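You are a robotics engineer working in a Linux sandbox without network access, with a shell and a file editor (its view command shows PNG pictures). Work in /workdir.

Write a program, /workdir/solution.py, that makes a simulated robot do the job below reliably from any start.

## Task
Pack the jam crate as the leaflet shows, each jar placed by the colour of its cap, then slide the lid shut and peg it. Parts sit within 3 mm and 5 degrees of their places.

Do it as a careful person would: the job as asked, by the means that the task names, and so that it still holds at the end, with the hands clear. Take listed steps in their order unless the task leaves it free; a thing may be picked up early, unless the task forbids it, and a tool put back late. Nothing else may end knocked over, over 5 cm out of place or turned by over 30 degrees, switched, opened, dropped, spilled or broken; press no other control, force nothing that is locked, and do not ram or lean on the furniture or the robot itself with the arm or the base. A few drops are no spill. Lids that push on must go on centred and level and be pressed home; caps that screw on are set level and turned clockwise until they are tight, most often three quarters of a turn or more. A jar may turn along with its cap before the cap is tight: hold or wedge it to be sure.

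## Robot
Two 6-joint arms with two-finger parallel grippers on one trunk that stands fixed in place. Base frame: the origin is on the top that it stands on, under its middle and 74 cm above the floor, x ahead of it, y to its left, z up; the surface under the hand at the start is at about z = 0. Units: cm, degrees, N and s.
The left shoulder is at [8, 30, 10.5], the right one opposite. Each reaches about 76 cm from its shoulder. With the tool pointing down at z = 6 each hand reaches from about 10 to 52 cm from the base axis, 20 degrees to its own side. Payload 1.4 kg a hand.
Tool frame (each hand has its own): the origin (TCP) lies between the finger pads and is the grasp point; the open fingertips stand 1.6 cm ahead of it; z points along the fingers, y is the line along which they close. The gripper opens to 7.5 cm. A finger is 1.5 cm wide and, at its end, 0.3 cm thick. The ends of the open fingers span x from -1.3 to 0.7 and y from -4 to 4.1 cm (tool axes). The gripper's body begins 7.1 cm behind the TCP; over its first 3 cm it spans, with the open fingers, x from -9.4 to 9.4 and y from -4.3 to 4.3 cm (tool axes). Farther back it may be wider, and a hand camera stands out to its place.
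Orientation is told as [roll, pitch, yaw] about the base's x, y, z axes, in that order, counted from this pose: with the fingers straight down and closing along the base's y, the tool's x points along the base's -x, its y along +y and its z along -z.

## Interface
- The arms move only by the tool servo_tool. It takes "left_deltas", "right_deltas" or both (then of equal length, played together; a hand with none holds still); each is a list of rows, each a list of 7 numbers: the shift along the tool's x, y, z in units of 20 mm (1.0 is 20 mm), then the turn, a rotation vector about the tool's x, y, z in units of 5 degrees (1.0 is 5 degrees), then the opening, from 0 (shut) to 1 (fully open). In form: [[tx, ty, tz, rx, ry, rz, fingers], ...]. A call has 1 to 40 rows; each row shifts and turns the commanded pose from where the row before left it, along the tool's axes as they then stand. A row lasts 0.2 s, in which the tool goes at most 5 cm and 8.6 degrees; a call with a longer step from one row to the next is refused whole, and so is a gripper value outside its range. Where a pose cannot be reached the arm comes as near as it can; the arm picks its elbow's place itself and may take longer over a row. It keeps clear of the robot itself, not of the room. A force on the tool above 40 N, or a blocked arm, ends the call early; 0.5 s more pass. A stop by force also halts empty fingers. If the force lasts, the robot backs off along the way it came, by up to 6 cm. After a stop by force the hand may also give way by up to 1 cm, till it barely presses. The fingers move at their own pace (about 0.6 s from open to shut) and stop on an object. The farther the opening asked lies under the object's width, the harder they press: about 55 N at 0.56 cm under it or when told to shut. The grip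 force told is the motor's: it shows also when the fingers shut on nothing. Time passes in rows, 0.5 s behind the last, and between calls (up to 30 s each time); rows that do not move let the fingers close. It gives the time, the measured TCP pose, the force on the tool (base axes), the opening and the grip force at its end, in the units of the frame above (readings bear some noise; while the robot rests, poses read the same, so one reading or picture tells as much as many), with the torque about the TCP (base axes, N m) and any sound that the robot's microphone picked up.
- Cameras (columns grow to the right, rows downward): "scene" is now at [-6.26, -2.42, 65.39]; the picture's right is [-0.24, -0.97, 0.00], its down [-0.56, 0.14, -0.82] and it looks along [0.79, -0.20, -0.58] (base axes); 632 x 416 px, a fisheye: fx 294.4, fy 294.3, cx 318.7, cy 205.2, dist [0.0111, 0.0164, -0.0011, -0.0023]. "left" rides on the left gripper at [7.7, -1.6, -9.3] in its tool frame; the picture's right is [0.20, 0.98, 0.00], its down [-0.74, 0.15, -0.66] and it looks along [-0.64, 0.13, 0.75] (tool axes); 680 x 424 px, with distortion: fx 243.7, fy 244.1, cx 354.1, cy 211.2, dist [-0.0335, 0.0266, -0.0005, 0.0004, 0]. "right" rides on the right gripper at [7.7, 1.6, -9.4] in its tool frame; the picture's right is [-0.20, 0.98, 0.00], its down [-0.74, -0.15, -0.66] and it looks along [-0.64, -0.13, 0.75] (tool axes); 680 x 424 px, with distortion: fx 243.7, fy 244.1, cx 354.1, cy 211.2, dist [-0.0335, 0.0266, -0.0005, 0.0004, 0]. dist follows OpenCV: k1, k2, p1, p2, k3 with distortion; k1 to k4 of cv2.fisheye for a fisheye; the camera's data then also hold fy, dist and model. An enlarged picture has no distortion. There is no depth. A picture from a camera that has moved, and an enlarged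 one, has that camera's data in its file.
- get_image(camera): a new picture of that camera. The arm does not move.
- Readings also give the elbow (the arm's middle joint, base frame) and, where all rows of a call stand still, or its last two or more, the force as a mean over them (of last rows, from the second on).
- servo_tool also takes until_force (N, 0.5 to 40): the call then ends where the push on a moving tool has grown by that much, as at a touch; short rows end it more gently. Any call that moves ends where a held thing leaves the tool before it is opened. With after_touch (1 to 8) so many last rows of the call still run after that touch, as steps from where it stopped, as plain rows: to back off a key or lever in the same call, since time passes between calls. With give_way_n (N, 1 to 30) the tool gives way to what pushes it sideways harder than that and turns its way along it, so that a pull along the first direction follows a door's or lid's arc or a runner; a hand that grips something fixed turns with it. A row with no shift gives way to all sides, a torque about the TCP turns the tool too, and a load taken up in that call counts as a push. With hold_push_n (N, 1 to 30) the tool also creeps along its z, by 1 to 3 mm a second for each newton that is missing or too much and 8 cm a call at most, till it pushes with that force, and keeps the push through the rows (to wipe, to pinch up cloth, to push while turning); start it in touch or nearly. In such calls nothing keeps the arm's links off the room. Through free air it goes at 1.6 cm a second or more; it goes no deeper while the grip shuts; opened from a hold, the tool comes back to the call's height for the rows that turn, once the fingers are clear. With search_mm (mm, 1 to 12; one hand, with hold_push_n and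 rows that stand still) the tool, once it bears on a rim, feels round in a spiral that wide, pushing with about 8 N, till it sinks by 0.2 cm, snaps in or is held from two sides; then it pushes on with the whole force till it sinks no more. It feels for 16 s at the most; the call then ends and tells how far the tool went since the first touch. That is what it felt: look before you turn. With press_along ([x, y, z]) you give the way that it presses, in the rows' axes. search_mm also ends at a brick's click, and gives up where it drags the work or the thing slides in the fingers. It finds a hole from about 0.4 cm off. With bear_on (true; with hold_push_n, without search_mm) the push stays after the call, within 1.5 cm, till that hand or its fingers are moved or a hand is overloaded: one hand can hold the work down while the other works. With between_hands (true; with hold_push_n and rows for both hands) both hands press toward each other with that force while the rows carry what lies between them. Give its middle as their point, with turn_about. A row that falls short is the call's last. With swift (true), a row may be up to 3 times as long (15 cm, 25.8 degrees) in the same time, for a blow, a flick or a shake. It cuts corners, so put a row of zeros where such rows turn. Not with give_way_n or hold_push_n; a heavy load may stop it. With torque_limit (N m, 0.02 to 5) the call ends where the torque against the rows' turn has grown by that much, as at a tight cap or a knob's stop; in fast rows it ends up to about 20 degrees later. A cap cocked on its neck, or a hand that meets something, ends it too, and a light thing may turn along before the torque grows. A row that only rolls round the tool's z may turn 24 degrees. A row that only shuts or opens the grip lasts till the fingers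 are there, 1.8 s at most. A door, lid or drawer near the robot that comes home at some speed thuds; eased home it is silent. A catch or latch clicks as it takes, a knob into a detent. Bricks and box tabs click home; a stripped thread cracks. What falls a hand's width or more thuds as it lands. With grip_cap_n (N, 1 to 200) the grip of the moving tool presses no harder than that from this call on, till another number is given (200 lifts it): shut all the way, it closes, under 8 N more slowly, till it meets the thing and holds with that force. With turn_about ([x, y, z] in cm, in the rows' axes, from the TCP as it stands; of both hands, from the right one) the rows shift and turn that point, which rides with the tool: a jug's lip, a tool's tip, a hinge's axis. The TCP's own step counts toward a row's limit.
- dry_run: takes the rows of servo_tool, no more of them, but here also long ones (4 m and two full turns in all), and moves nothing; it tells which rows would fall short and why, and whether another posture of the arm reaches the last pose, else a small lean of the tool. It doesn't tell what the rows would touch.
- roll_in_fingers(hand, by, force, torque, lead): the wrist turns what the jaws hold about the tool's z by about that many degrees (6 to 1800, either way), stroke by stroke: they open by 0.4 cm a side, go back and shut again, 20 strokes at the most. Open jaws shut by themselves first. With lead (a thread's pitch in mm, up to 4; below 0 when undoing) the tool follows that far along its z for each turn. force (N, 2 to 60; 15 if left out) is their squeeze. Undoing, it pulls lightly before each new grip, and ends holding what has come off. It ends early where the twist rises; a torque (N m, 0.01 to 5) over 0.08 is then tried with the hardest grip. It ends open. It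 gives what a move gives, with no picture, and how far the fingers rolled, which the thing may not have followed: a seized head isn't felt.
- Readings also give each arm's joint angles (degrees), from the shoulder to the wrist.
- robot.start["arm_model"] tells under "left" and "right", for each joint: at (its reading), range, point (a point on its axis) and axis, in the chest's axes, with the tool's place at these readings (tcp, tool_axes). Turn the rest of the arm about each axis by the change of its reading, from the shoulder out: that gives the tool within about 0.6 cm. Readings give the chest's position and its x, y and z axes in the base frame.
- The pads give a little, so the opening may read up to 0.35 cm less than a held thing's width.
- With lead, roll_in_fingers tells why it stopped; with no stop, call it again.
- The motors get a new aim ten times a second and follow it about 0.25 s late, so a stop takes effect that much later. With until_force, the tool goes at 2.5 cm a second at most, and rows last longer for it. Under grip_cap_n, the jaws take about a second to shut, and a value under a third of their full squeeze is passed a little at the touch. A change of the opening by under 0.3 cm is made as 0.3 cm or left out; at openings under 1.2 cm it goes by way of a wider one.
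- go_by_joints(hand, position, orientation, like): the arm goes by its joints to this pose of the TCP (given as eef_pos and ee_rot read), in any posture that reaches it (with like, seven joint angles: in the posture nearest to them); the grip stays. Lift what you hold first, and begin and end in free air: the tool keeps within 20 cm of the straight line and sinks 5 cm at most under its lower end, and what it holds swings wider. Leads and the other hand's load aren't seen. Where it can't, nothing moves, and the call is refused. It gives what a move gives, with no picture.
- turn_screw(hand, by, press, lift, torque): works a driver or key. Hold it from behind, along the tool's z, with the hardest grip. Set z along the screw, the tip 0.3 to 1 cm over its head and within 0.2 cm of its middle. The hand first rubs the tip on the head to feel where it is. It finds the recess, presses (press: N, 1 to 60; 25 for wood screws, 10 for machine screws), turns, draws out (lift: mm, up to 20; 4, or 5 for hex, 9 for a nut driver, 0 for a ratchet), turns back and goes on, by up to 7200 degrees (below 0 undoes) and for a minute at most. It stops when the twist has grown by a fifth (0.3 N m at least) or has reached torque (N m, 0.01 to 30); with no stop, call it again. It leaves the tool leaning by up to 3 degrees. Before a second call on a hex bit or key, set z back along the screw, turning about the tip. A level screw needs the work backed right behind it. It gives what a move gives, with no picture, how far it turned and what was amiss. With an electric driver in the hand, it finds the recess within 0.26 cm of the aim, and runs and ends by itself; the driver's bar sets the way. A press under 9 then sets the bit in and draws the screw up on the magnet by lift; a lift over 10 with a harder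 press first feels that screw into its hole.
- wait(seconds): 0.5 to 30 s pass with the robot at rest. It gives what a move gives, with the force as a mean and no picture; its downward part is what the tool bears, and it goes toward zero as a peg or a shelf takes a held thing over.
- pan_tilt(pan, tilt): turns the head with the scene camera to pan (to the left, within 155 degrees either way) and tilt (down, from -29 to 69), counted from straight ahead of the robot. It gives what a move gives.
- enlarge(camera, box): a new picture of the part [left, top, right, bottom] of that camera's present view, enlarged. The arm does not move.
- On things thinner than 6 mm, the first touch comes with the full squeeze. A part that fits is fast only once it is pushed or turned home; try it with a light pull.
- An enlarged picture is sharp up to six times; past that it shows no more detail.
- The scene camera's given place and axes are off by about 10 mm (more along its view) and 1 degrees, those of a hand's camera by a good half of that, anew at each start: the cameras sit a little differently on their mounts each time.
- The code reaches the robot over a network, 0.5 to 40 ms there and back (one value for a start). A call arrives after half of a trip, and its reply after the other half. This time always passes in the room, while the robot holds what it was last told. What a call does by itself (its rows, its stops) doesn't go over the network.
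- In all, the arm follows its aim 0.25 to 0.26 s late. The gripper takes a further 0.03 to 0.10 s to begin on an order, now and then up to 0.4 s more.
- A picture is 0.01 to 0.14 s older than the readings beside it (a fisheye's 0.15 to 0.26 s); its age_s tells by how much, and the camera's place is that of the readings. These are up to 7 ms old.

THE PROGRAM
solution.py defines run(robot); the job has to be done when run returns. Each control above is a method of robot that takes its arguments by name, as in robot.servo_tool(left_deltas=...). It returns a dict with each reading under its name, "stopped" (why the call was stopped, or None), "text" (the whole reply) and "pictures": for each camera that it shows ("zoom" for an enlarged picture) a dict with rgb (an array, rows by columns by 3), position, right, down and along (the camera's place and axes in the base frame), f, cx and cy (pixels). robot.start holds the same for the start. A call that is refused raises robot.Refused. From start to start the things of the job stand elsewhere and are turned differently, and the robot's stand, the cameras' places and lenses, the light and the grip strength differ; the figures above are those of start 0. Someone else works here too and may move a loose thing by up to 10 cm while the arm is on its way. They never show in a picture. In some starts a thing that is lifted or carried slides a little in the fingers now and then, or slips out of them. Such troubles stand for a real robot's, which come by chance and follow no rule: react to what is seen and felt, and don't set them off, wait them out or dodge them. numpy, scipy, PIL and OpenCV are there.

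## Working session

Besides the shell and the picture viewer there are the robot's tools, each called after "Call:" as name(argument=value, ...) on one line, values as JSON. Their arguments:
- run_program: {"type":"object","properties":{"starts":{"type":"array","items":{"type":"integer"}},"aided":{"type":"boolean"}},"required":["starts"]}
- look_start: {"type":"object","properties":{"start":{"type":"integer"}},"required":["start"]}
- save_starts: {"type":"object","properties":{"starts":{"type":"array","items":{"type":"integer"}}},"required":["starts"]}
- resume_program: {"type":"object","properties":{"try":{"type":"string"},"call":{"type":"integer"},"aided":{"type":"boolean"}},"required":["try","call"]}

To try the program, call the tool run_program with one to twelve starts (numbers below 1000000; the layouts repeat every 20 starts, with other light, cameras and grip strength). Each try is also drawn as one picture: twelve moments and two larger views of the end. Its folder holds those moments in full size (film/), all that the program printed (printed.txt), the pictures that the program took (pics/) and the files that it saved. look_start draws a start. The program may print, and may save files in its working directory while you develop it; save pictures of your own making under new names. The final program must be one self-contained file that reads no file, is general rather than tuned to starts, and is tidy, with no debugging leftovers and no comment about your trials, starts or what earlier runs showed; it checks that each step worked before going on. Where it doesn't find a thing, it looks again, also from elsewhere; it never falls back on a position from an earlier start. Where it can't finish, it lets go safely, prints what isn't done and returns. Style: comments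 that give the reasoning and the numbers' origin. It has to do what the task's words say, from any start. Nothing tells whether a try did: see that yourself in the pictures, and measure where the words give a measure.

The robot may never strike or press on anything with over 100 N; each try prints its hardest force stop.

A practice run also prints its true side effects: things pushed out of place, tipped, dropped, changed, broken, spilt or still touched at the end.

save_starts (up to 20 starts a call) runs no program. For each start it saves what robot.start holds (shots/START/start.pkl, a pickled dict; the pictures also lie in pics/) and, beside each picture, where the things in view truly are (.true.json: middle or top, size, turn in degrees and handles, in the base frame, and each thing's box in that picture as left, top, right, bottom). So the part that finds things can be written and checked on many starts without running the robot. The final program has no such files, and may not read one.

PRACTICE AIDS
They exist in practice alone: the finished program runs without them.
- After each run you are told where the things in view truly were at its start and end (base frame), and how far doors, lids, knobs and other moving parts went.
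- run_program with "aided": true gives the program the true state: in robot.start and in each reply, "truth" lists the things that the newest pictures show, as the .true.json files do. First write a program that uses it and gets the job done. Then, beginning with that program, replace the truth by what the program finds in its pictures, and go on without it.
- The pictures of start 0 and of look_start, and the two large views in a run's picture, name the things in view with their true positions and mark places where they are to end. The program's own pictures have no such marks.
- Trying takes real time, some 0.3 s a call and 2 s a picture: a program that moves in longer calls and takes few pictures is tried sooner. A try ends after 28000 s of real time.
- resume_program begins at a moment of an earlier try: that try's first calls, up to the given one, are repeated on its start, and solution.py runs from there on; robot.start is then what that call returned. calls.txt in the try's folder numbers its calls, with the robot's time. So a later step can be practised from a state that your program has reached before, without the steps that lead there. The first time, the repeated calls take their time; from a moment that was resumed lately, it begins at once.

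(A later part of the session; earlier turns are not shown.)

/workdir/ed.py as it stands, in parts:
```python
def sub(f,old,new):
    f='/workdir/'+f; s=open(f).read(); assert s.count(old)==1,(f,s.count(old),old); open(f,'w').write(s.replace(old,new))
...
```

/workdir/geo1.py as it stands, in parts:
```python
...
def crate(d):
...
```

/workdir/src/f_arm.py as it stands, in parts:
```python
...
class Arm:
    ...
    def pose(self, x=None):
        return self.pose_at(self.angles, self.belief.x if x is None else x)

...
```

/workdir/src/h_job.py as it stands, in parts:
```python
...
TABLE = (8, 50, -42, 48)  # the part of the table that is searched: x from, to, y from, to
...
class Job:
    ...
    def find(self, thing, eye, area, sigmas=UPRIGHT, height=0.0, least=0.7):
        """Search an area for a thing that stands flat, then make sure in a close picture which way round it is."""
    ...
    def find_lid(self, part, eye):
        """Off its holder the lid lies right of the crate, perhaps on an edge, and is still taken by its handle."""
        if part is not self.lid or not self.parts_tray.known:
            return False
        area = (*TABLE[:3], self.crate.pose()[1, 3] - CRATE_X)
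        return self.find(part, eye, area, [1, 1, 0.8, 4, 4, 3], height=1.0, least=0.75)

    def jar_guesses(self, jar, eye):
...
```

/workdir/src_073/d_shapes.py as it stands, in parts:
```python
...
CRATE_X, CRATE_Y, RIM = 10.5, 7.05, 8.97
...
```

```bash
cd /workdir && cat > x_tidy.py <<'EOF'
from ed import sub
sub('src/h_job.py','''        if part is not self.lid or not self.parts_tray.known:
            return False
        area = (*TABLE[:3], self.crate.pose()[1, 3] - CRATE_X)
        return self.find(part, eye, area, [1, 1, 0.8, 4, 4, 3], height=1.0, least=0.75)
''','''        area = (*TABLE[:3], self.crate.pose()[1, 3] - CRATE_X)
        return part is self.lid and self.find(part, eye, area, [1, 1, 0.8, 4, 4, 3], height=1.0, least=0.75)
''')
EOF
python3 x_tidy.py && ./build.sh && export OMP_NUM_THREADS=1 OPENBLAS_NUM_THREADS=1 && (timeout 550 python3 mock.py 12 18 > /tmp/m1.txt 2>&1 & timeout 550 python3 mock.py 14 19 > /tmp/m2.txt 2>&1; wait); cat /tmp/m1.txt /tmp/m2.txt
```

```text
413 The crate is packed, shut and pegged.
layout 12 robot time 403 calls 212 pics 201 cpu 16
413 The crate is packed, shut and pegged.
layout 18 robot time 396 calls 212 pics 201 cpu 17
414 The crate is packed, shut and pegged.
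layout 14 robot time 401 calls 213 pics 201 cpu 16
413 The crate is packed, shut and pegged.
layout 19 robot time 406 calls 212 pics 201 cpu 16
```

Call:
run_program(starts=[132,133,134,135,136,137,138,139,120,121,122,123])

```text
start 132: the program ran to its end; ended at 630 s after 461 calls; force stops 0; side effects: none; picture: runs/074_start132/film.png
truly, at the start (base frame, cm): jam crate middle [34.8, -1.9, 4.5], turned -18.0 degrees; long divider middle [44.1, -29.6, 3.0], turned -91.0 degrees; short divider middle [38.7, -22.8, 3.0], turned -91.0 degrees; short divider middle [38.5, -36.4, 3.0], turned -91.0 degrees; strawberry jam jar middle [33.3, 16.7, 3.8], turned -128.0 degrees; quince jam jar middle [42.4, 25.1, 3.8], turned -114.0 degrees; plum jam jar middle [24.5, 17.1, 3.8], turned -100.0 degrees; gooseberry jam jar middle [42.0, 16.3, 3.8], turned -86.0 degrees; apricot jam jar middle [24.9, 25.9, 3.8], turned -72.0 degrees; blueberry jam jar middle [33.7, 25.5, 3.8], turned -58.0 degrees; sliding lid middle [28.1, -27.2, 3.0], turned -91.0 degrees; lid peg middle [27.4, -40.2, 2.3], turned -91.0 degrees; green tray middle [33.6, -29.5, 1.1], turned -91.0 degrees; green tray middle [33.5, 21.1, 0.8], turned -93.0 degrees; yellow t-shirt middle [43.7, 48.6, 3.4], its own corners (two of the hem, then the upper outer ends) [[43.7, 41.7, 0.2], [43.7, 47.4, 0.1], [53.0, 51.5, 0.1], [35.5, 42.7, 0.5]], the middle of its top edge [44.2, 57.7, 0.2], 21% lying open; jam crate leaflet middle [60.2, 0.5, 13.3], turned -90.0 degrees
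truly, at the end (base frame, cm): jam crate middle [24.5, -1.5, 4.5], turned -89.0 degrees; long divider middle [24.5, -1.5, 3.2], turned -89.0 degrees; short divider middle [24.5, 1.6, 3.2], turned -178.0 degrees; short divider middle [24.6, -4.5, 3.2], turned 1.0 degrees; strawberry jam jar middle [27.5, 4.6, 4.0], turned 99.0 degrees; quince jam jar middle [27.4, -1.5, 4.0], turned -116.0 degrees; plum jam jar middle [27.7, -7.5, 4.0], turned -98.0 degrees; gooseberry jam jar middle [21.4, 4.5, 4.0], turned 150.0 degrees; apricot jam jar middle [21.5, -1.6, 4.0], turned -97.0 degrees; blueberry jam jar middle [21.6, -7.7, 4.0], turned -55.0 degrees; sliding lid middle [24.6, -2.3, 9.0], turned -89.0 degrees; lid peg middle [24.7, -11.4, 8.3], turned -50.0 degrees; green tray middle [33.6, -29.5, 1.1], turned -91.0 degrees; yellow t-shirt middle [43.7, 48.6, 3.4], its own corners (two of the hem, then the upper outer ends) [[43.7, 41.7, 0.2], [43.7, 47.4, 0.1], [53.0, 51.5, 0.1], [35.5, 42.7, 0.5]], the middle of its top edge [44.2, 57.7, 0.2], 21% lying open; green tray middle [33.5, 21.1, 0.8], turned -93.0 degrees
461 The crate is packed, shut and pegged.

start 133: the program ran to its end; ended at 663 s after 472 calls; force stops 0; side effects: none; picture: runs/074_start133/film.png
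truly, at the start (base frame, cm): jam crate middle [33.8, 3.4, 4.5], turned -91.0 degrees; long divider middle [43.8, -25.6, 3.0], turned -96.0 degrees; short divider middle [39.0, -18.3, 3.0], turned -96.0 degrees; short divider middle [37.7, -31.8, 3.0], turned -96.0 degrees; strawberry jam jar middle [33.0, 21.6, 3.8], turned -125.0 degrees; quince jam jar middle [41.8, 30.4, 3.8], turned -111.0 degrees; plum jam jar middle [24.2, 21.6, 3.8], turned -97.0 degrees; gooseberry jam jar middle [41.8, 21.6, 3.8], turned -83.0 degrees; apricot jam jar middle [24.2, 30.4, 3.8], turned -69.0 degrees; blueberry jam jar middle [33.0, 30.4, 3.8], turned -55.0 degrees; sliding lid middle [28.1, -21.8, 3.0], turned -96.0 degrees; lid peg middle [26.3, -34.7, 2.3], turned -96.0 degrees; green tray middle [33.0, 26.0, 0.8], turned -90.0 degrees; green tray middle [33.4, -24.6, 1.1], turned -96.0 degrees; yellow t-shirt middle [43.7, 53.6, 3.4], its own corners (two of the hem, then the upper outer ends) [[43.7, 46.7, 0.2], [43.7, 52.4, 0.1], [53.0, 56.5, 0.1], [35.5, 47.7, 0.5]], the middle of its top edge [44.2, 62.7, 0.2], 21% lying open; jam crate leaflet middle [60.0, 6.0, 13.3], turned -90.0 degrees
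truly, at the end (base frame, cm): jam crate middle [23.5, 4.2, 4.5], turned -90.0 degrees; long divider middle [23.4, 4.3, 3.2], turned -90.0 degrees; short divider middle [23.4, 7.3, 3.2], turned 179.0 degrees; short divider middle [23.4, 1.3, 3.2], turned -180.0 degrees; strawberry jam jar middle [26.5, 10.4, 4.0], turned 20.0 degrees; quince jam jar middle [26.4, 4.3, 4.0], turned -110.0 degrees; plum jam jar middle [26.5, -1.8, 4.0], turned -98.0 degrees; gooseberry jam jar middle [20.5, 10.5, 4.0], turned -10.0 degrees; apricot jam jar middle [20.4, 4.4, 4.0], turned -29.0 degrees; blueberry jam jar middle [20.5, -1.8, 4.0], turned -55.0 degrees; sliding lid middle [23.5, 3.5, 9.0], turned -90.0 degrees; lid peg middle [23.4, -5.6, 8.3], turned -70.0 degrees; green tray middle [33.0, 26.0, 0.8], turned -90.0 degrees; green tray middle [33.5, -24.6, 1.1], turned -96.0 degrees; yellow t-shirt middle [43.7, 53.6, 3.4], its own corners (two of the hem, then the upper outer ends) [[43.7, 46.7, 0.2], [43.7, 52.4, 0.1], [53.0, 56.5, 0.1], [35.5, 47.7, 0.5]], the middle of its top edge [44.2, 62.7, 0.2], 21% lying open
472 The crate is packed, shut and pegged.

start 134: the program ran to its end; ended at 517 s after 222 calls; force stops 1, the hardest at 40 N; side effects: none; picture: runs/074_start134/film.png
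truly, at the start (base frame, cm): jam crate middle [34.4, 9.5, 4.5], turned -178.0 degrees; long divider middle [43.6, -19.0, 3.0], turned -93.0 degrees; short divider middle [38.4, -11.9, 3.0], turned -93.0 degrees; short divider middle [37.7, -25.5, 3.0], turned -93.0 degrees; strawberry jam jar middle [33.0, 26.6, 3.8], turned -125.0 degrees; quince jam jar middle [41.8, 35.4, 3.8], turned -111.0 degrees; plum jam jar middle [24.2, 26.6, 3.8], turned -97.0 degrees; gooseberry jam jar middle [41.8, 26.6, 3.8], turned -83.0 degrees; apricot jam jar middle [24.2, 35.4, 3.8], turned -69.0 degrees; blueberry jam jar middle [33.0, 35.4, 3.8], turned -55.0 degrees; sliding lid middle [27.7, -15.9, 3.0], turned -93.0 degrees; lid peg middle [26.6, -28.9, 2.3], turned -93.0 degrees; green tray middle [33.0, 31.0, 0.8], turned -90.0 degrees; green tray middle [33.1, -18.4, 1.1], turned -93.0 degrees; jam crate leaflet middle [58.9, 7.6, 13.3], turned -89.0 degrees; yellow t-shirt middle [43.7, 58.6, 3.4], its own corners (two of the hem, then the upper outer ends) [[43.7, 51.7, 0.2], [43.7, 57.4, 0.1], [53.0, 61.5, 0.1], [35.5, 52.7, 0.5]], the middle of its top edge [44.2, 67.7, 0.2], 21% lying open
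truly, at the end (base frame, cm): jam crate middle [26.4, 8.9, 4.5], turned -91.0 degrees; long divider middle [26.4, 8.8, 3.2], turned -91.0 degrees; short divider middle [38.4, -11.6, 3.0], turned -92.0 degrees; short divider middle [42.5, -22.4, 2.1], turned -42.0 degrees; strawberry jam jar middle [33.0, 26.6, 3.8], turned -125.0 degrees; quince jam jar middle [41.8, 35.4, 3.8], turned -111.0 degrees; plum jam jar middle [24.2, 26.6, 3.8], turned -97.0 degrees; gooseberry jam jar middle [41.8, 26.6, 3.8], turned -83.0 degrees; apricot jam jar middle [24.2, 35.4, 3.8], turned -69.0 degrees; blueberry jam jar middle [33.0, 35.4, 3.8], turned -55.0 degrees; sliding lid middle [27.8, -16.2, 3.0], turned -88.0 degrees; lid peg middle [27.6, -29.4, 3.5], turned -83.0 degrees; green tray middle [33.0, 31.0, 0.8], turned -90.0 degrees; green tray middle [33.2, -18.3, 1.1], turned -91.0 degrees; yellow t-shirt middle [43.7, 58.6, 3.4], its own corners (two of the hem, then the upper outer ends) [[43.7, 51.7, 0.2], [43.7, 57.4, 0.1], [53.0, 61.5, 0.1], [35.5, 52.7, 0.5]], the middle of its top edge [44.2, 67.7, 0.2], 21% lying open
99 Trouble: the right arm stopped: stopped in row 1 (right hand): the force on the tool passed its limit at 40 N (the readings are from after the stop); the commanded pose is now the measured one
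135 Trouble: the second short divider is not to be seen
164 Trouble: the second short divider is not to be seen
193 Trouble: the second short divider is not to be seen
222 Trouble: the second short divider is not to be seen
222 Not done: first short divider, second short divider, red jar, purple jar, yellow jar, green jar, blue jar, orange jar, lid, peg

start 135: the program ran to its end; ended at 709 s after 508 calls; force stops 0; side effects: none; picture: runs/074_start135/film.png
truly, at the start (base frame, cm): jam crate middle [32.7, 4.9, 4.5], turned -19.0 degrees; long divider middle [43.9, -24.6, 3.0], turned -93.0 degrees; short divider middle [38.8, -17.4, 3.0], turned -93.0 degrees; short divider middle [38.1, -31.0, 3.0], turned -93.0 degrees; strawberry jam jar middle [33.0, 21.6, 3.8], turned -125.0 degrees; quince jam jar middle [41.8, 30.4, 3.8], turned -111.0 degrees; plum jam jar middle [24.2, 21.6, 3.8], turned -97.0 degrees; gooseberry jam jar middle [41.8, 21.6, 3.8], turned -83.0 degrees; apricot jam jar middle [24.2, 30.4, 3.8], turned -69.0 degrees; blueberry jam jar middle [33.0, 30.4, 3.8], turned -55.0 degrees; sliding lid middle [28.1, -21.4, 3.0], turned -93.0 degrees; lid peg middle [26.8, -34.4, 2.3], turned -93.0 degrees; green tray middle [33.0, 26.0, 0.8], turned -90.0 degrees; green tray middle [33.4, -24.0, 1.1], turned -93.0 degrees; yellow t-shirt middle [43.7, 53.6, 3.4], its own corners (two of the hem, then the upper outer ends) [[43.7, 46.7, 0.2], [43.7, 52.4, 0.1], [53.0, 56.5, 0.1], [35.5, 47.7, 0.5]], the middle of its top edge [44.2, 62.7, 0.2], 21% lying open; jam crate leaflet middle [60.0, 6.0, 13.3], turned -90.0 degrees
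truly, at the end (base frame, cm): jam crate middle [22.8, 3.9, 4.5], turned -90.0 degrees; long divider middle [22.8, 4.0, 3.2], turned -90.0 degrees; short divider middle [22.9, 7.1, 3.2], turned -180.0 degrees; short divider middle [22.8, 1.0, 3.2], turned 179.0 degrees; strawberry jam jar middle [25.9, 10.1, 4.0], turned 41.0 degrees; quince jam jar middle [25.8, 3.9, 4.0], turned -110.0 degrees; plum jam jar middle [26.0, -2.0, 4.0], turned -97.0 degrees; gooseberry jam jar middle [19.9, 10.1, 4.0], turned -8.0 degrees; apricot jam jar middle [19.7, 4.0, 4.0], turned -28.0 degrees; blueberry jam jar middle [19.8, -2.0, 4.0], turned -53.0 degrees; sliding lid middle [22.8, 3.2, 9.0], turned -90.0 degrees; lid peg middle [22.8, -5.9, 8.3], turned -90.0 degrees; green tray middle [33.0, 26.0, 0.8], turned -90.0 degrees; green tray middle [33.5, -24.0, 1.1], turned -93.0 degrees; yellow t-shirt middle [43.7, 53.6, 3.4], its own corners (two of the hem, then the upper outer ends) [[43.7, 46.7, 0.2], [43.7, 52.4, 0.1], [53.0, 56.5, 0.1], [35.5, 47.7, 0.5]], the middle of its top edge [44.2, 62.7, 0.2], 21% lying open
508 The crate is packed, shut and pegged.

start 136: the program ran to its end; ended at 757 s after 525 calls; force stops 0; side effects: none; picture: runs/074_start136/film.png
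truly, at the start (base frame, cm): jam crate middle [33.0, 1.6, 4.5], turned 85.0 degrees; long divider middle [44.0, -25.0, 3.0], turned -90.0 degrees; short divider middle [38.5, -18.2, 3.0], turned -90.0 degrees; short divider middle [38.5, -31.8, 3.0], turned -90.0 degrees; strawberry jam jar middle [33.0, 21.6, 3.8], turned -125.0 degrees; quince jam jar middle [41.8, 30.4, 3.8], turned -111.0 degrees; plum jam jar middle [24.2, 21.6, 3.8], turned -97.0 degrees; gooseberry jam jar middle [41.8, 21.6, 3.8], turned -83.0 degrees; apricot jam jar middle [24.2, 30.4, 3.8], turned -69.0 degrees; blueberry jam jar middle [33.0, 30.4, 3.8], turned -55.0 degrees; sliding lid middle [28.0, -22.8, 3.0], turned -90.0 degrees; lid peg middle [27.5, -35.8, 2.3], turned -90.0 degrees; green tray middle [33.0, 26.0, 0.8], turned -90.0 degrees; green tray middle [33.5, -25.0, 1.1], turned -90.0 degrees; yellow t-shirt middle [43.7, 53.6, 3.4], its own corners (two of the hem, then the upper outer ends) [[43.7, 46.7, 0.2], [43.7, 52.4, 0.1], [53.0, 56.5, 0.1], [35.5, 47.7, 0.5]], the middle of its top edge [44.2, 62.7, 0.2], 21% lying open; jam crate leaflet middle [59.1, 8.2, 13.3], turned -89.0 degrees
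truly, at the end (base frame, cm): jam crate middle [22.9, 2.7, 4.5], turned -89.0 degrees; long divider middle [22.9, 2.7, 3.2], turned -89.0 degrees; short divider middle [22.8, 5.7, 3.2], turned 178.0 degrees; short divider middle [22.9, -0.4, 3.2], turned -2.0 degrees; strawberry jam jar middle [25.9, 8.9, 4.0], turned 22.0 degrees; quince jam jar middle [25.8, 2.7, 4.0], turned -109.0 degrees; plum jam jar middle [26.0, -3.4, 4.0], turned -97.0 degrees; gooseberry jam jar middle [19.9, 8.7, 4.0], turned -6.0 degrees; apricot jam jar middle [19.9, 2.7, 4.0], turned -27.0 degrees; blueberry jam jar middle [20.0, -3.3, 4.0], turned -53.0 degrees; sliding lid middle [22.9, 1.9, 9.0], turned -89.0 degrees; lid peg middle [23.1, -7.2, 8.3], turned -69.0 degrees; green tray middle [33.0, 26.0, 0.8], turned -90.0 degrees; green tray middle [33.6, -25.0, 1.1], turned -90.0 degrees; yellow t-shirt middle [43.7, 53.6, 3.4], its own corners (two of the hem, then the upper outer ends) [[43.7, 46.7, 0.2], [43.7, 52.4, 0.1], [53.0, 56.5, 0.1], [35.5, 47.7, 0.5]], the middle of its top edge [44.2, 62.7, 0.2], 21% lying open
182 Trouble: the red jar has slid in the fingers and has to be gripped anew
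525 The crate is packed, shut and pegged.

start 137: the program ran to its end; ended at 675 s after 475 calls; force stops 0; side effects: none; picture: runs/074_start137/film.png
truly, at the start (base frame, cm): jam crate middle [33.7, 2.3, 4.5], turned -99.0 degrees; long divider middle [44.0, -25.0, 3.0], turned -90.0 degrees; short divider middle [38.5, -18.2, 3.0], turned -90.0 degrees; short divider middle [38.5, -31.8, 3.0], turned -90.0 degrees; strawberry jam jar middle [33.0, 21.6, 3.8], turned -125.0 degrees; quince jam jar middle [41.8, 30.4, 3.8], turned -111.0 degrees; plum jam jar middle [24.2, 21.6, 3.8], turned -97.0 degrees; gooseberry jam jar middle [41.8, 21.6, 3.8], turned -83.0 degrees; apricot jam jar middle [24.2, 30.4, 3.8], turned -69.0 degrees; blueberry jam jar middle [33.0, 30.4, 3.8], turned -55.0 degrees; sliding lid middle [28.0, -22.8, 3.0], turned -90.0 degrees; lid peg middle [27.5, -35.8, 2.3], turned -90.0 degrees; green tray middle [33.0, 26.0, 0.8], turned -90.0 degrees; green tray middle [33.5, -25.0, 1.1], turned -90.0 degrees; yellow t-shirt middle [43.7, 53.6, 3.4], its own corners (two of the hem, then the upper outer ends) [[43.7, 46.7, 0.2], [43.7, 52.4, 0.1], [53.0, 56.5, 0.1], [35.5, 47.7, 0.5]], the middle of its top edge [44.2, 62.7, 0.2], 21% lying open; jam crate leaflet middle [58.2, 4.9, 13.3], turned -90.0 degrees
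truly, at the end (base frame, cm): jam crate middle [23.6, 2.5, 4.5], turned -90.0 degrees; long divider middle [23.5, 2.6, 3.2], turned -90.0 degrees; short divider middle [23.6, 5.6, 3.2], turned 179.0 degrees; short divider middle [23.4, -0.5, 3.2], turned 0.0 degrees; strawberry jam jar middle [26.6, 8.6, 4.0], turned 60.0 degrees; quince jam jar middle [26.6, 2.4, 4.0], turned -111.0 degrees; plum jam jar middle [26.6, -3.6, 4.0], turned -98.0 degrees; gooseberry jam jar middle [20.6, 8.7, 4.0], turned -9.0 degrees; apricot jam jar middle [20.5, 2.6, 4.0], turned -29.0 degrees; blueberry jam jar middle [20.5, -3.5, 4.0], turned -56.0 degrees; sliding lid middle [23.5, 1.8, 9.0], turned -90.0 degrees; lid peg middle [23.5, -7.3, 8.3], turned -71.0 degrees; green tray middle [33.0, 26.0, 0.8], turned -90.0 degrees; green tray middle [33.5, -25.0, 1.1], turned -90.0 degrees; yellow t-shirt middle [43.7, 53.6, 3.4], its own corners (two of the hem, then the upper outer ends) [[43.7, 46.7, 0.2], [43.7, 52.4, 0.1], [53.0, 56.5, 0.1], [35.5, 47.7, 0.5]], the middle of its top edge [44.2, 62.7, 0.2], 21% lying open
475 The crate is packed, shut and pegged.

start 138: the program ran to its end; ended at 630 s after 464 calls; force stops 0; side effects: none; picture: runs/074_start138/film.png
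truly, at the start (base frame, cm): jam crate middle [23.5, -1.9, 4.5], turned -178.0 degrees; long divider middle [39.0, -30.0, 3.0], turned -90.0 degrees; short divider middle [33.5, -23.2, 3.0], turned -90.0 degrees; short divider middle [33.5, -36.8, 3.0], turned -90.0 degrees; strawberry jam jar middle [28.0, 16.6, 3.8], turned -125.0 degrees; quince jam jar middle [36.8, 25.4, 3.8], turned -111.0 degrees; plum jam jar middle [19.2, 16.6, 3.8], turned -97.0 degrees; gooseberry jam jar middle [36.8, 16.6, 3.8], turned -83.0 degrees; apricot jam jar middle [19.2, 25.4, 3.8], turned -69.0 degrees; blueberry jam jar middle [28.0, 25.4, 3.8], turned -55.0 degrees; sliding lid middle [23.0, -27.8, 3.0], turned -90.0 degrees; green tray middle [28.5, -30.0, 1.1], turned -90.0 degrees; green tray middle [28.0, 21.0, 0.8], turned -90.0 degrees; yellow t-shirt middle [38.7, 48.6, 3.4], its own corners (two of the hem, then the upper outer ends) [[38.7, 41.7, 0.2], [38.7, 47.4, 0.1], [48.0, 51.5, 0.1], [30.5, 42.7, 0.5]], the middle of its top edge [39.2, 57.7, 0.2], 21% lying open; jam crate leaflet middle [54.8, 0.0, 13.3], turned -89.0 degrees
truly, at the end (base frame, cm): jam crate middle [23.9, -2.0, 4.5], turned -93.0 degrees; long divider middle [23.8, -1.9, 3.2], turned -93.0 degrees; short divider middle [24.0, 1.1, 3.2], turned 177.0 degrees; short divider middle [23.6, -4.9, 3.2], turned -2.0 degrees; strawberry jam jar middle [27.4, 4.0, 4.0], turned 98.0 degrees; quince jam jar middle [26.8, -2.1, 4.0], turned -113.0 degrees; plum jam jar middle [26.5, -8.1, 4.0], turned -99.0 degrees; gooseberry jam jar middle [21.2, 4.3, 4.0], turned 170.0 degrees; apricot jam jar middle [20.8, -1.8, 4.0], turned -91.0 degrees; blueberry jam jar middle [20.5, -7.8, 4.0],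 turned -57.0 degrees; sliding lid middle [23.8, -2.7, 9.0], turned -93.0 degrees; lid peg middle [23.3, -11.8, 8.3], turned -54.0 degrees; green tray middle [28.4, -29.9, 1.1], turned -90.0 degrees; yellow t-shirt middle [38.7, 48.6, 3.4], its own corners (two of the hem, then the upper outer ends) [[38.7, 41.7, 0.2], [38.7, 47.4, 0.1], [48.0, 51.5, 0.1], [30.5, 42.7, 0.5]], the middle of its top edge [39.2, 57.7, 0.2], 21% lying open; green tray middle [28.0, 21.0, 0.8], turned -90.0 degrees
464 The crate is packed, shut and pegged.

start 139: the program ran to its end; ended at 658 s after 451 calls; force stops 0; side effects: none; picture: runs/074_start139/film.png
truly, at the start (base frame, cm): jam crate middle [28.3, 2.0, 4.5], turned 177.0 degrees; long divider middle [44.0, -25.0, 3.0], turned -90.0 degrees; short divider middle [38.5, -18.2, 3.0], turned -90.0 degrees; short divider middle [38.5, -31.8, 3.0], turned -90.0 degrees; strawberry jam jar middle [33.9, 21.7, 3.8], turned -127.0 degrees; quince jam jar middle [42.9, 30.3, 3.8], turned -113.0 degrees; plum jam jar middle [25.1, 22.0, 3.8], turned -99.0 degrees; gooseberry jam jar middle [42.7, 21.5, 3.8], turned -85.0 degrees; apricot jam jar middle [25.3, 30.8, 3.8], turned -71.0 degrees; blueberry jam jar middle [34.1, 30.5, 3.8], turned -57.0 degrees; sliding lid middle [28.0, -22.8, 3.0], turned -90.0 degrees; lid peg middle [27.5, -35.8, 2.3], turned -90.0 degrees; green tray middle [34.0, 26.1, 0.8], turned -92.0 degrees; green tray middle [33.5, -25.0, 1.1], turned -90.0 degrees; yellow t-shirt middle [43.7, 53.6, 3.4], its own corners (two of the hem, then the upper outer ends) [[43.7, 46.7, 0.2], [43.7, 52.4, 0.1], [53.0, 56.5, 0.1], [35.5, 47.7, 0.5]], the middle of its top edge [44.2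, 62.7, 0.2], 21% lying open; jam crate leaflet middle [60.0, -2.3, 13.3], turned -91.0 degrees
truly, at the end (base frame, cm): jam crate middle [23.9, 3.0, 4.5], turned -91.0 degrees; long divider middle [23.9, 3.1, 3.2], turned -91.0 degrees; short divider middle [24.0, 6.2, 3.2], turned 179.0 degrees; short divider middle [23.8, 0.0, 3.2], turned 177.0 degrees; strawberry jam jar middle [27.2, 9.1, 4.0], turned 77.0 degrees; quince jam jar middle [26.9, 3.0, 4.0], turned -114.0 degrees; plum jam jar middle [26.8, -3.0, 4.0], turned -99.0 degrees; gooseberry jam jar middle [21.1, 9.2, 4.0], turned -11.0 degrees; apricot jam jar middle [20.9, 3.2, 4.0], turned -34.0 degrees; blueberry jam jar middle [20.8, -2.8, 4.0], turned -57.0 degrees; sliding lid middle [23.9, 2.3, 9.0], turned -92.0 degrees; lid peg middle [23.7, -6.7, 8.3], turned -72.0 degrees; green tray middle [34.0, 26.1, 0.8], turned -92.0 degrees; green tray middle [33.4, -25.0, 1.1], turned -90.0 degrees; yellow t-shirt middle [43.7, 53.6, 3.4], its own corners (two of the hem, then the upper outer ends) [[43.7, 46.7, 0.2], [43.7, 52.4, 0.1], [53.0, 56.5, 0.1], [35.5, 47.7, 0.5]], the middle of its top edge [44.2, 62.7, 0.2], 21% lying open
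451 The crate is packed, shut and pegged.

start 120: the program ran to its end; ended at 630 s after 445 calls; force stops 0; side effects: none; picture: runs/074_start120/film.png
truly, at the start (base frame, cm): jam crate middle [37.3, 1.9, 4.5], turned -94.0 degrees; long divider middle [44.0, -25.0, 3.0], turned -90.0 degrees; short divider middle [38.5, -18.2, 3.0], turned -90.0 degrees; short divider middle [38.5, -31.8, 3.0], turned -90.0 degrees; strawberry jam jar middle [31.2, 21.9, 3.8], turned -123.0 degrees; quince jam jar middle [39.7, 31.0, 3.8], turned -109.0 degrees; plum jam jar middle [22.4, 21.7, 3.8], turned -95.0 degrees; gooseberry jam jar middle [40.0, 22.2, 3.8], turned -81.0 degrees; apricot jam jar middle [22.1, 30.5, 3.8], turned -67.0 degrees; blueberry jam jar middle [30.9, 30.7, 3.8], turned -53.0 degrees; sliding lid middle [28.0, -22.8, 3.0], turned -90.0 degrees; lid peg middle [27.5, -35.8, 2.3], turned -90.0 degrees; green tray middle [33.5, -25.0, 1.1], turned -90.0 degrees; green tray middle [31.1, 26.3, 0.8], turned -88.0 degrees; yellow t-shirt middle [43.7, 53.6, 3.4], its own corners (two of the hem, then the upper outer ends) [[43.7, 46.7, 0.2], [43.7, 52.4, 0.1], [53.0, 56.5, 0.1], [35.5, 47.7, 0.5]], the middle of its top edge [44.2, 62.7, 0.2], 21% lying open; jam crate leaflet middle [59.2, 8.4, 13.3], turned -88.0 degrees
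truly, at the end (base frame, cm): jam crate middle [23.6, 3.2, 4.5], turned -90.0 degrees; long divider middle [23.5, 3.3, 3.2], turned -90.0 degrees; short divider middle [23.6, 6.3, 3.2], turned 180.0 degrees; short divider middle [23.5, 0.2, 3.2], turned 0.0 degrees; strawberry jam jar middle [26.7, 9.3, 4.0], turned 61.0 degrees; quince jam jar middle [26.5, 3.1, 4.0], turned -108.0 degrees; plum jam jar middle [26.4, -2.8, 4.0], turned -97.0 degrees; gooseberry jam jar middle [20.7, 9.4, 4.0], turned -7.0 degrees; apricot jam jar middle [20.4, 3.3, 4.0], turned -30.0 degrees; blueberry jam jar middle [20.3, -2.8, 4.0], turned -53.0 degrees; sliding lid middle [23.5, 2.5, 9.0], turned -90.0 degrees; lid peg middle [23.5, -6.6, 8.3], turned -70.0 degrees; green tray middle [31.1, 26.3, 0.8], turned -88.0 degrees; green tray middle [33.5, -25.0, 1.1], turned -90.0 degrees; yellow t-shirt middle [43.7, 53.6, 3.4], its own corners (two of the hem, then the upper outer ends) [[43.7, 46.7, 0.2], [43.7, 52.4, 0.1], [53.0, 56.5, 0.1], [35.5, 47.7, 0.5]], the middle of its top edge [44.2, 62.7, 0.2], 21% lying open
445 The crate is packed, shut and pegged.

start 121: the program ran to its end; ended at 649 s after 465 calls; force stops 0; side effects: none; picture: runs/074_start121/film.png
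truly, at the start (base frame, cm): jam crate middle [33.5, 5.1, 4.5], turned -164.0 degrees; long divider middle [44.0, -25.0, 3.0], turned -90.0 degrees; short divider middle [38.5, -18.2, 3.0], turned -90.0 degrees; short divider middle [38.5, -31.8, 3.0], turned -90.0 degrees; strawberry jam jar middle [33.0, 21.6, 3.8], turned -125.0 degrees; quince jam jar middle [41.8, 30.4, 3.8], turned -111.0 degrees; plum jam jar middle [24.2, 21.6, 3.8], turned -97.0 degrees; gooseberry jam jar middle [41.8, 21.6, 3.8], turned -83.0 degrees; apricot jam jar middle [24.2, 30.4, 3.8], turned -69.0 degrees; blueberry jam jar middle [33.0, 30.4, 3.8], turned -55.0 degrees; sliding lid middle [28.0, -22.8, 3.0], turned -90.0 degrees; lid peg middle [27.5, -35.8, 2.3], turned -90.0 degrees; green tray middle [33.0, 26.0, 0.8], turned -90.0 degrees; green tray middle [33.5, -25.0, 1.1], turned -90.0 degrees; yellow t-shirt middle [43.7, 53.6, 3.4], its own corners (two of the hem, then the upper outer ends) [[43.7, 46.7, 0.2], [43.7, 52.4, 0.1], [53.0, 56.5, 0.1], [35.5, 47.7, 0.5]], the middle of its top edge [44.2, 62.7, 0.2], 21% lying open; jam crate leaflet middle [59.8, 8.6, 13.3], turned -89.0 degrees
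truly, at the end (base frame, cm): jam crate middle [21.9, 2.2, 4.5], turned -93.0 degrees; long divider middle [21.9, 2.3, 3.2], turned -93.0 degrees; short divider middle [22.0, 5.3, 3.2], turned 176.0 degrees; short divider middle [21.7, -0.8, 3.2], turned -3.0 degrees; strawberry jam jar middle [25.2, 8.3, 4.0], turned 13.0 degrees; quince jam jar middle [24.9, 2.1, 4.0], turned -113.0 degrees; plum jam jar middle [24.7, -3.9, 4.0], turned -100.0 degrees; gooseberry jam jar middle [19.3, 8.5, 4.0], turned -10.0 degrees; apricot jam jar middle [18.7, 2.5, 4.0], turned -34.0 degrees; blueberry jam jar middle [18.6, -3.6, 4.0], turned -58.0 degrees; sliding lid middle [21.8, 1.5, 9.0], turned -93.0 degrees; lid peg middle [21.3, -7.6, 8.3], turned -73.0 degrees; green tray middle [33.0, 26.0, 0.8], turned -90.0 degrees; green tray middle [33.5, -25.0, 1.1], turned -90.0 degrees; yellow t-shirt middle [43.7, 53.6, 3.4], its own corners (two of the hem, then the upper outer ends) [[43.7, 46.7, 0.2], [43.7, 52.4, 0.1], [53.0, 56.5, 0.1], [35.5, 47.7, 0.5]], the middle of its top edge [44.2, 62.7, 0.2], 21% lying open
465 The crate is packed, shut and pegged.

start 122: the program ran to its end; ended at 718 s after 510 calls; force stops 0; side effects: none; picture: runs/074_start122/film.png
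truly, at the start (base frame, cm): jam crate middle [34.4, 4.2, 4.5], turned -179.0 degrees; long divider middle [44.0, -25.0, 3.0], turned -90.0 degrees; short divider middle [38.5, -18.2, 3.0], turned -90.0 degrees; short divider middle [38.5, -31.8, 3.0], turned -90.0 degrees; strawberry jam jar middle [33.0, 21.6, 3.8], turned -125.0 degrees; quince jam jar middle [41.8, 30.4, 3.8], turned -111.0 degrees; plum jam jar middle [24.2, 21.6, 3.8], turned -97.0 degrees; gooseberry jam jar middle [41.8, 21.6, 3.8], turned -83.0 degrees; apricot jam jar middle [24.2, 30.4, 3.8], turned -69.0 degrees; blueberry jam jar middle [33.0, 30.4, 3.8], turned -55.0 degrees; sliding lid middle [28.0, -22.8, 3.0], turned -90.0 degrees; lid peg middle [27.5, -35.8, 2.3], turned -90.0 degrees; green tray middle [33.0, 26.0, 0.8], turned -90.0 degrees; green tray middle [33.5, -25.0, 1.1], turned -90.0 degrees; yellow t-shirt middle [43.7, 53.6, 3.4], its own corners (two of the hem, then the upper outer ends) [[43.7, 46.7, 0.2], [43.7, 52.4, 0.1], [53.0, 56.5, 0.1], [35.5, 47.7, 0.5]], the middle of its top edge [44.2, 62.7, 0.2], 21% lying open; jam crate leaflet middle [59.0, 4.8, 13.3], turned -90.0 degrees
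truly, at the end (base frame, cm): jam crate middle [22.5, 3.1, 4.5], turned -93.0 degrees; long divider middle [22.5, 3.2, 3.2], turned -93.0 degrees; short divider middle [22.6, 6.2, 3.2], turned 178.0 degrees; short divider middle [22.3, 0.1, 3.2], turned -4.0 degrees; strawberry jam jar middle [25.9, 9.1, 4.0], turned 19.0 degrees; quince jam jar middle [25.5, 2.9, 4.0], turned -108.0 degrees; plum jam jar middle [25.1, -3.0, 4.0], turned -98.0 degrees; gooseberry jam jar middle [19.8, 9.4, 4.0], turned -9.0 degrees; apricot jam jar middle [19.3, 3.2, 4.0], turned -31.0 degrees; blueberry jam jar middle [19.1, -2.8, 4.0], turned -55.0 degrees; sliding lid middle [22.4, 2.4, 9.0], turned -93.0 degrees; lid peg middle [22.0, -6.7, 8.3], turned -72.0 degrees; green tray middle [33.0, 26.0, 0.8], turned -90.0 degrees; green tray middle [33.5, -25.0, 1.1], turned -90.0 degrees; yellow t-shirt middle [43.7, 53.6, 3.4], its own corners (two of the hem, then the upper outer ends) [[43.7, 46.7, 0.2], [43.7, 52.4, 0.1], [53.0, 56.5, 0.1], [35.5, 47.7, 0.5]], the middle of its top edge [44.2, 62.7, 0.2], 21% lying open
510 The crate is packed, shut and pegged.

start 123: the program ran to its end; ended at 693 s after 488 calls; force stops 0; side effects: none; picture: runs/074_start123/film.png
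truly, at the start (base frame, cm): jam crate middle [27.9, 1.6, 4.5], turned 176.0 degrees; long divider middle [44.2, -26.2, 3.0], turned -94.0 degrees; short divider middle [39.2, -19.0, 3.0], turned -94.0 degrees; short divider middle [38.2, -32.6, 3.0], turned -94.0 degrees; strawberry jam jar middle [31.9, 22.1, 3.8], turned -123.0 degrees; quince jam jar middle [40.3, 31.2, 3.8], turned -109.0 degrees; plum jam jar middle [23.1, 21.7, 3.8], turned -95.0 degrees; gooseberry jam jar middle [40.7, 22.5, 3.8], turned -81.0 degrees; apricot jam jar middle [22.7, 30.5, 3.8], turned -67.0 degrees; blueberry jam jar middle [31.5, 30.9, 3.8], turned -53.0 degrees; sliding lid middle [28.4, -22.8, 3.0], turned -94.0 degrees; lid peg middle [27.0, -35.7, 2.3], turned -94.0 degrees; green tray middle [31.7, 26.5, 0.8], turned -88.0 degrees; green tray middle [33.7, -25.4, 1.1], turned -94.0 degrees; yellow t-shirt middle [43.7, 53.6, 3.4], its own corners (two of the hem, then the upper outer ends) [[43.7, 46.7, 0.2], [43.7, 52.4, 0.1], [53.0, 56.5, 0.1], [35.5, 47.7, 0.5]], the middle of its top edge [44.2, 62.7, 0.2], 21% lying open; jam crate leaflet middle [59.5, 7.2, 13.3], turned -90.0 degrees
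truly, at the end (base frame, cm): jam crate middle [24.7, 3.4, 4.5], turned -91.0 degrees; long divider middle [24.7, 3.4, 3.2], turned -91.0 degrees; short divider middle [24.8, 6.4, 3.2], turned 179.0 degrees; short divider middle [24.7, 0.4, 3.2], turned 180.0 degrees; strawberry jam jar middle [27.9, 9.5, 4.0], turned 101.0 degrees; quince jam jar middle [27.7, 3.3, 4.0], turned -110.0 degrees; plum jam jar middle [27.8, -2.7, 4.0], turned -97.0 degrees; gooseberry jam jar middle [21.7, 9.6, 4.0], turned 134.0 degrees; apricot jam jar middle [21.7, 3.5, 4.0], turned -27.0 degrees; blueberry jam jar middle [21.7, -2.6, 4.0], turned -55.0 degrees; sliding lid middle [24.7, 2.6, 9.0], turned -91.0 degrees; lid peg middle [24.6, -6.5, 8.3], turned -71.0 degrees; green tray middle [31.7, 26.5, 0.8], turned -88.0 degrees; green tray middle [33.8, -25.4, 1.1], turned -94.0 degrees; yellow t-shirt middle [43.7, 53.6, 3.4], its own corners (two of the hem, then the upper outer ends) [[43.7, 46.7, 0.2], [43.7, 52.4, 0.1], [53.0, 56.5, 0.1], [35.5, 47.7, 0.5]], the middle of its top edge [44.2, 62.7, 0.2], 21% lying open
488 The crate is packed, shut and pegged.
```

```bash
cd /workdir; cat lg.sh; ./lg.sh 074_start134 72 110 | cut -c1-230; sed -n 88,102p runs/074_start134/calls.txt | cut -c1-250
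```

```text
#!/bin/bash
# lg.sh RUN from to : compact log
awk -v a=$2 -v b=$3 '{n=$1+0; if($1 ~ /^[0-9]+$/) cur=n; if(cur>=a && cur<=b) print}' runs/$1/log.txt | sed -e 's/  */ /g' -e 's/\[ /[/g' -e 's/ \]/]/g' -e 's/ [0-9.]*s$//' -e 's/ ok: world err/   w/' -e 's/ yaw err [-0-9.]*//' -e 's/ yaw [-0-9.]* tilt/ tilt/' | cut -c1-170
 72 go right [25.54 8.8 13.7] miss [-0.07 -0.02 -0.12] [-0.21 0.2 0.04] F [-1.6 -1.6 -2.5] gap 0.21
 line_up None offset [0.04 -0.09 8.7 -0.17 -0.24 -15.96] height 8.74
 72 t=132 > sink long divider 8.370000000000001 
 73 go right [25.54 8.8 12.65] miss [-0.04 -0.05 -0.11] [-0.38 0.34 -0.04] F [4.8 6.7 2.6] gap 0.21
 sink True offset [0.08 -0.06 7.66 -0.28 -0.43 -16.04] height 7.73
 74 go right [25.55 8.8 9.98] miss [-0. -0.14 -0.04] [-0.25 0.09 -0.11] F [3.7 7.4 1.7] gap 0.21
 74 t=135 > find_guides long divider 4.4
 74 t=135 > line_up long divider 0.08
 75 go right [25.6 8.8 9.73] miss [0. -0.1 0.26] [0.04 -0.14 -0.18] F [-2.6 -4.5 -3.1] gap 0.21
 76 fit long divider share 0.94 n 120 odd 1.3 shift [-0.07 0. -0.03 -0.04 0.22 -0.01]
 76 fit crate share 0.87 n 626 odd 1.6 shift [0.15 -0.01 0.02 -0.18 0.01 0.]
 76 fit crate share 0.87 n 627 odd 0.4 shift [0.14 -0.01 0.02 -0.11 0.05 0.03] LOOSE
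 77 fit crate share 0.97 n 500 odd 1.1 shift [-0.07 0.04 -0.01 0.11 -0.05 0.04]
 77 fit long divider share 0.96 n 118 odd 8.5 shift [0.15 -0.18 0.22 0.18 -0.03 0.06]
 78 go right [25.62 8.77 9.74] miss [-0.01 -0.01 0.13] [0.28 0.03 0.11] F [1.4 2.6 1.4] gap 0.21
 79 go right [25.62 8.77 9.74] miss [0.08 0.09 0.13] [0.17 -0.07 -0.11] F [1. 3.3 1.8] gap 0.21
 80 go right [25.62 8.77 9.74] miss [-0.08 -0.01 -0.13] [-0.03 0.03 0.01] F [2.2 6.1 1.5] gap 0.21
 81 go right [25.62 8.77 9.74] miss [-0.08 -0.01 -0.14] [-0.13 0.13 -0.06] F [-0.6 -0.2 -3.1] gap 0.21
 line_up None offset [0.02 -0.09 4.71 -0.13 -0.13 -0.06] height 4.73
 81 t=144 > sink long divider 4.4 
 82 go right [25.62 8.77 8.69] miss [0. -0.01 -0.12] [-0.13 -0.05 0.18] F [2.7 5. 1.5] gap 0.21
 sink True offset [0.02 0. 3.68 0.05 -0.12 0.18] height 3.70
 83 fit long divider share 0.87 n 120 odd 1.3 shift [-0.04 0.01 -0.05 -0.08 0.3 -0.03]
 83 fit crate share 0.84 n 666 odd 2.9 shift [0.08 0.05 0.09 0.03 -0.17 -0.]
 83 fit crate share 0.85 n 665 odd 2.6 shift [0.08 0.05 0.09 0.02 -0.17 -0.01] LOOSE
 84 fit crate share 0.97 n 503 odd 0.7 shift [-0.06 0.01 -0.04 0.04 -0.05 0.01]
 84 fit long divider share 0.97 n 95 odd 5.9 shift [0.15 0.02 -0.11 -0.05 -0.44 -0.08]
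 84 t=146 > seat long divider
 85 go right [25.67 8.83 4.8] miss [-0.08 -0.11 0.2] [0.12 -0.02 -0.18] F [1.1 1.6 4.2] gap 0.21
 seat None offset [0.1 -0.15 0.1 0.02 0.03 0.02] height 0.10
 86 t=153 > let_go long divider
 88 go right [25.52 8.73 7.55] miss [0.09 -0.09 -0.09] [-0.31 0.2 -0.15] F [0.1 1.4 -2.3] gap 2.42
 89 go right [25.6 8.64 16.] miss [-0.09 -0.09 0.17] [0.29 -0.18 0.14] F [-5.7 -9.5 -6.8] gap 2.42
 90 fit crate share 0.85 n 459 odd 0.8 shift [0.09 -0.05 -0.01 -0.15 -0.05 0.09]
 90 fit crate share 0.85 n 459 odd 0.6 shift [0.1 -0.05 -0.01 -0.16 -0.02 0.1] LOOSE
 90 fit long divider share 0.99 n 72 odd 9.7 shift [0.14 0.12 -0.08 1.4 0.06 -0.21]
 90 t=157 > inspect 
 92 fit crate share 0.96 n 1044 odd 0.3 shift [-0.02 0.01 -0.05 -0.04 0.03 0.05]
 92 fit long divider share 0.99 n 245 odd 8.8 shift [0.14 -0.23 0.31 -0.04 0.51 0.29]
92 INSPECT | lon [0.1 -0.08] 0.44
 92 t=165 > fit_part first short divider
 92 t=165 > grasp first short divider
 94 fit lid share 1.00 n 78 odd 4.8 shift [-0.14 -0.01 -0.16 0.25 0.08 0.2]
 94 fit first short divider share 0.99 n 82 odd 0.6 shift [0.02 -0.02 -0.04 -0.06 -0.06 0.1]
 95 go right [37.62 -14.32 8.32] miss [-0.11 0.05 -0.29] [-0.29 0.39 0.03] F [0.8 0.8 2.4] gap 2.01
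 96 fit first short divider share 0.94 n 84 odd 1.3 shift [-0.02 0.1 -0.06 0.08 -0. -0.01]
 97 go right [37.63 -14.32 5.31] miss [-0.03 -0.01 -0.07] [-0.18 0.24 0.08] F [0. 0.7 3.] gap 2.01
 98 fit first short divider share 0.87 n 82 odd 0.6 shift [-0.03 0.03 0.04 -0.02 0.03 -0.03]
99 STOPPED stopped in row 1 (right hand): the force on the tool passed its limit at 40 N (the readings are from after the stop); the commanded pose is now the measured on
99 PRINT Trouble: the right arm stopped: stopped in row 1 (right hand): the force on the tool passed its limit at 40 N (the readings are from after the stop); the command
 99 t=175 > recover
 101 go right [37.49 -14.02 7.68] miss [-0.13 -0.01 0.05] [-0.18 0.57 -0.1] F [-0.7 -0.5 -2.6] gap 1.12
 102 go right [37.37 -14.03 16.] miss [-0.18 -0. 0.13] [-0.18 0.37 -0.26] F [-8.2 -3.4 -5.5] gap 1.12
 102 t=179 > survey
 104 t=184 > seek crate 
 105 fit crate share 0.96 n 1045 odd 0.4 shift [-0.03 0.03 -0.06 -0.03 0.02 0.02]
 105 t=184 > seek first short divider 
 106 fit first short divider share 0.95 n 216 odd 26.7 shift [-0.27 -0.07 -0.04 0.01 -0.26 0.75]
 106 t=184 > seek second short divider 
 107 fit second short divider share 0.18 n 221 odd 2.8 shift [0.01 0.22 0.02 0.08 0.04 0.1]
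 108 fit second short divider share 0.19 n 283 odd 0.7 shift [-0.07 0.04 0.07 -0.22 0.02 0.17]
 109 fit parts tray share 0.78 n 438 odd 2.5 shift [-0.06 0.32 -0.35 0.47 -0.65 1.3]
 109 fit parts tray share 0.79 n 441 odd 9.4 shift [-0.05 2.77 -0.43 0.41 -0.76 1.32]
 109 fit parts tray share 0.78 n 441 odd 23.6 shift [4.75 1. -0.43 0.59 -0.81 1.36]
 109 fit parts tray share 0.76 n 443 odd 26.1 shift [0.72 0.53 0.64 -1.27 2.58 10.64]
 110 fit parts tray share 0.64 n 1065 odd 0.7 shift [-0.09 0.14 -0.16 -0.12 -0.48 1.04]
 110 fit parts tray share 0.47 n 1042 odd 0.9 shift [0.3 0.31 -0.21 -0.29 -0.14 -0.55]
 110 fit parts tray share 0.64 n 1065 odd 0.7 shift [-0.09 0.14 -0.16 -0.12 -0.48 1.04]
88 155.5 s servo_tool
89 157.2 s servo_tool
90 157.3 s get_image
91 164.7 s servo_tool
92 164.8 s enlarge
93 170.5 s servo_tool
94 170.5 s get_image
95 172.4 s servo_tool
96 172.4 s get_image
97 174.1 s servo_tool
98 174.1 s get_image
99 175.4 s servo_tool
100 176.2 s servo_tool
101 177.5 s servo_tool
102 179.2 s servo_tool
```

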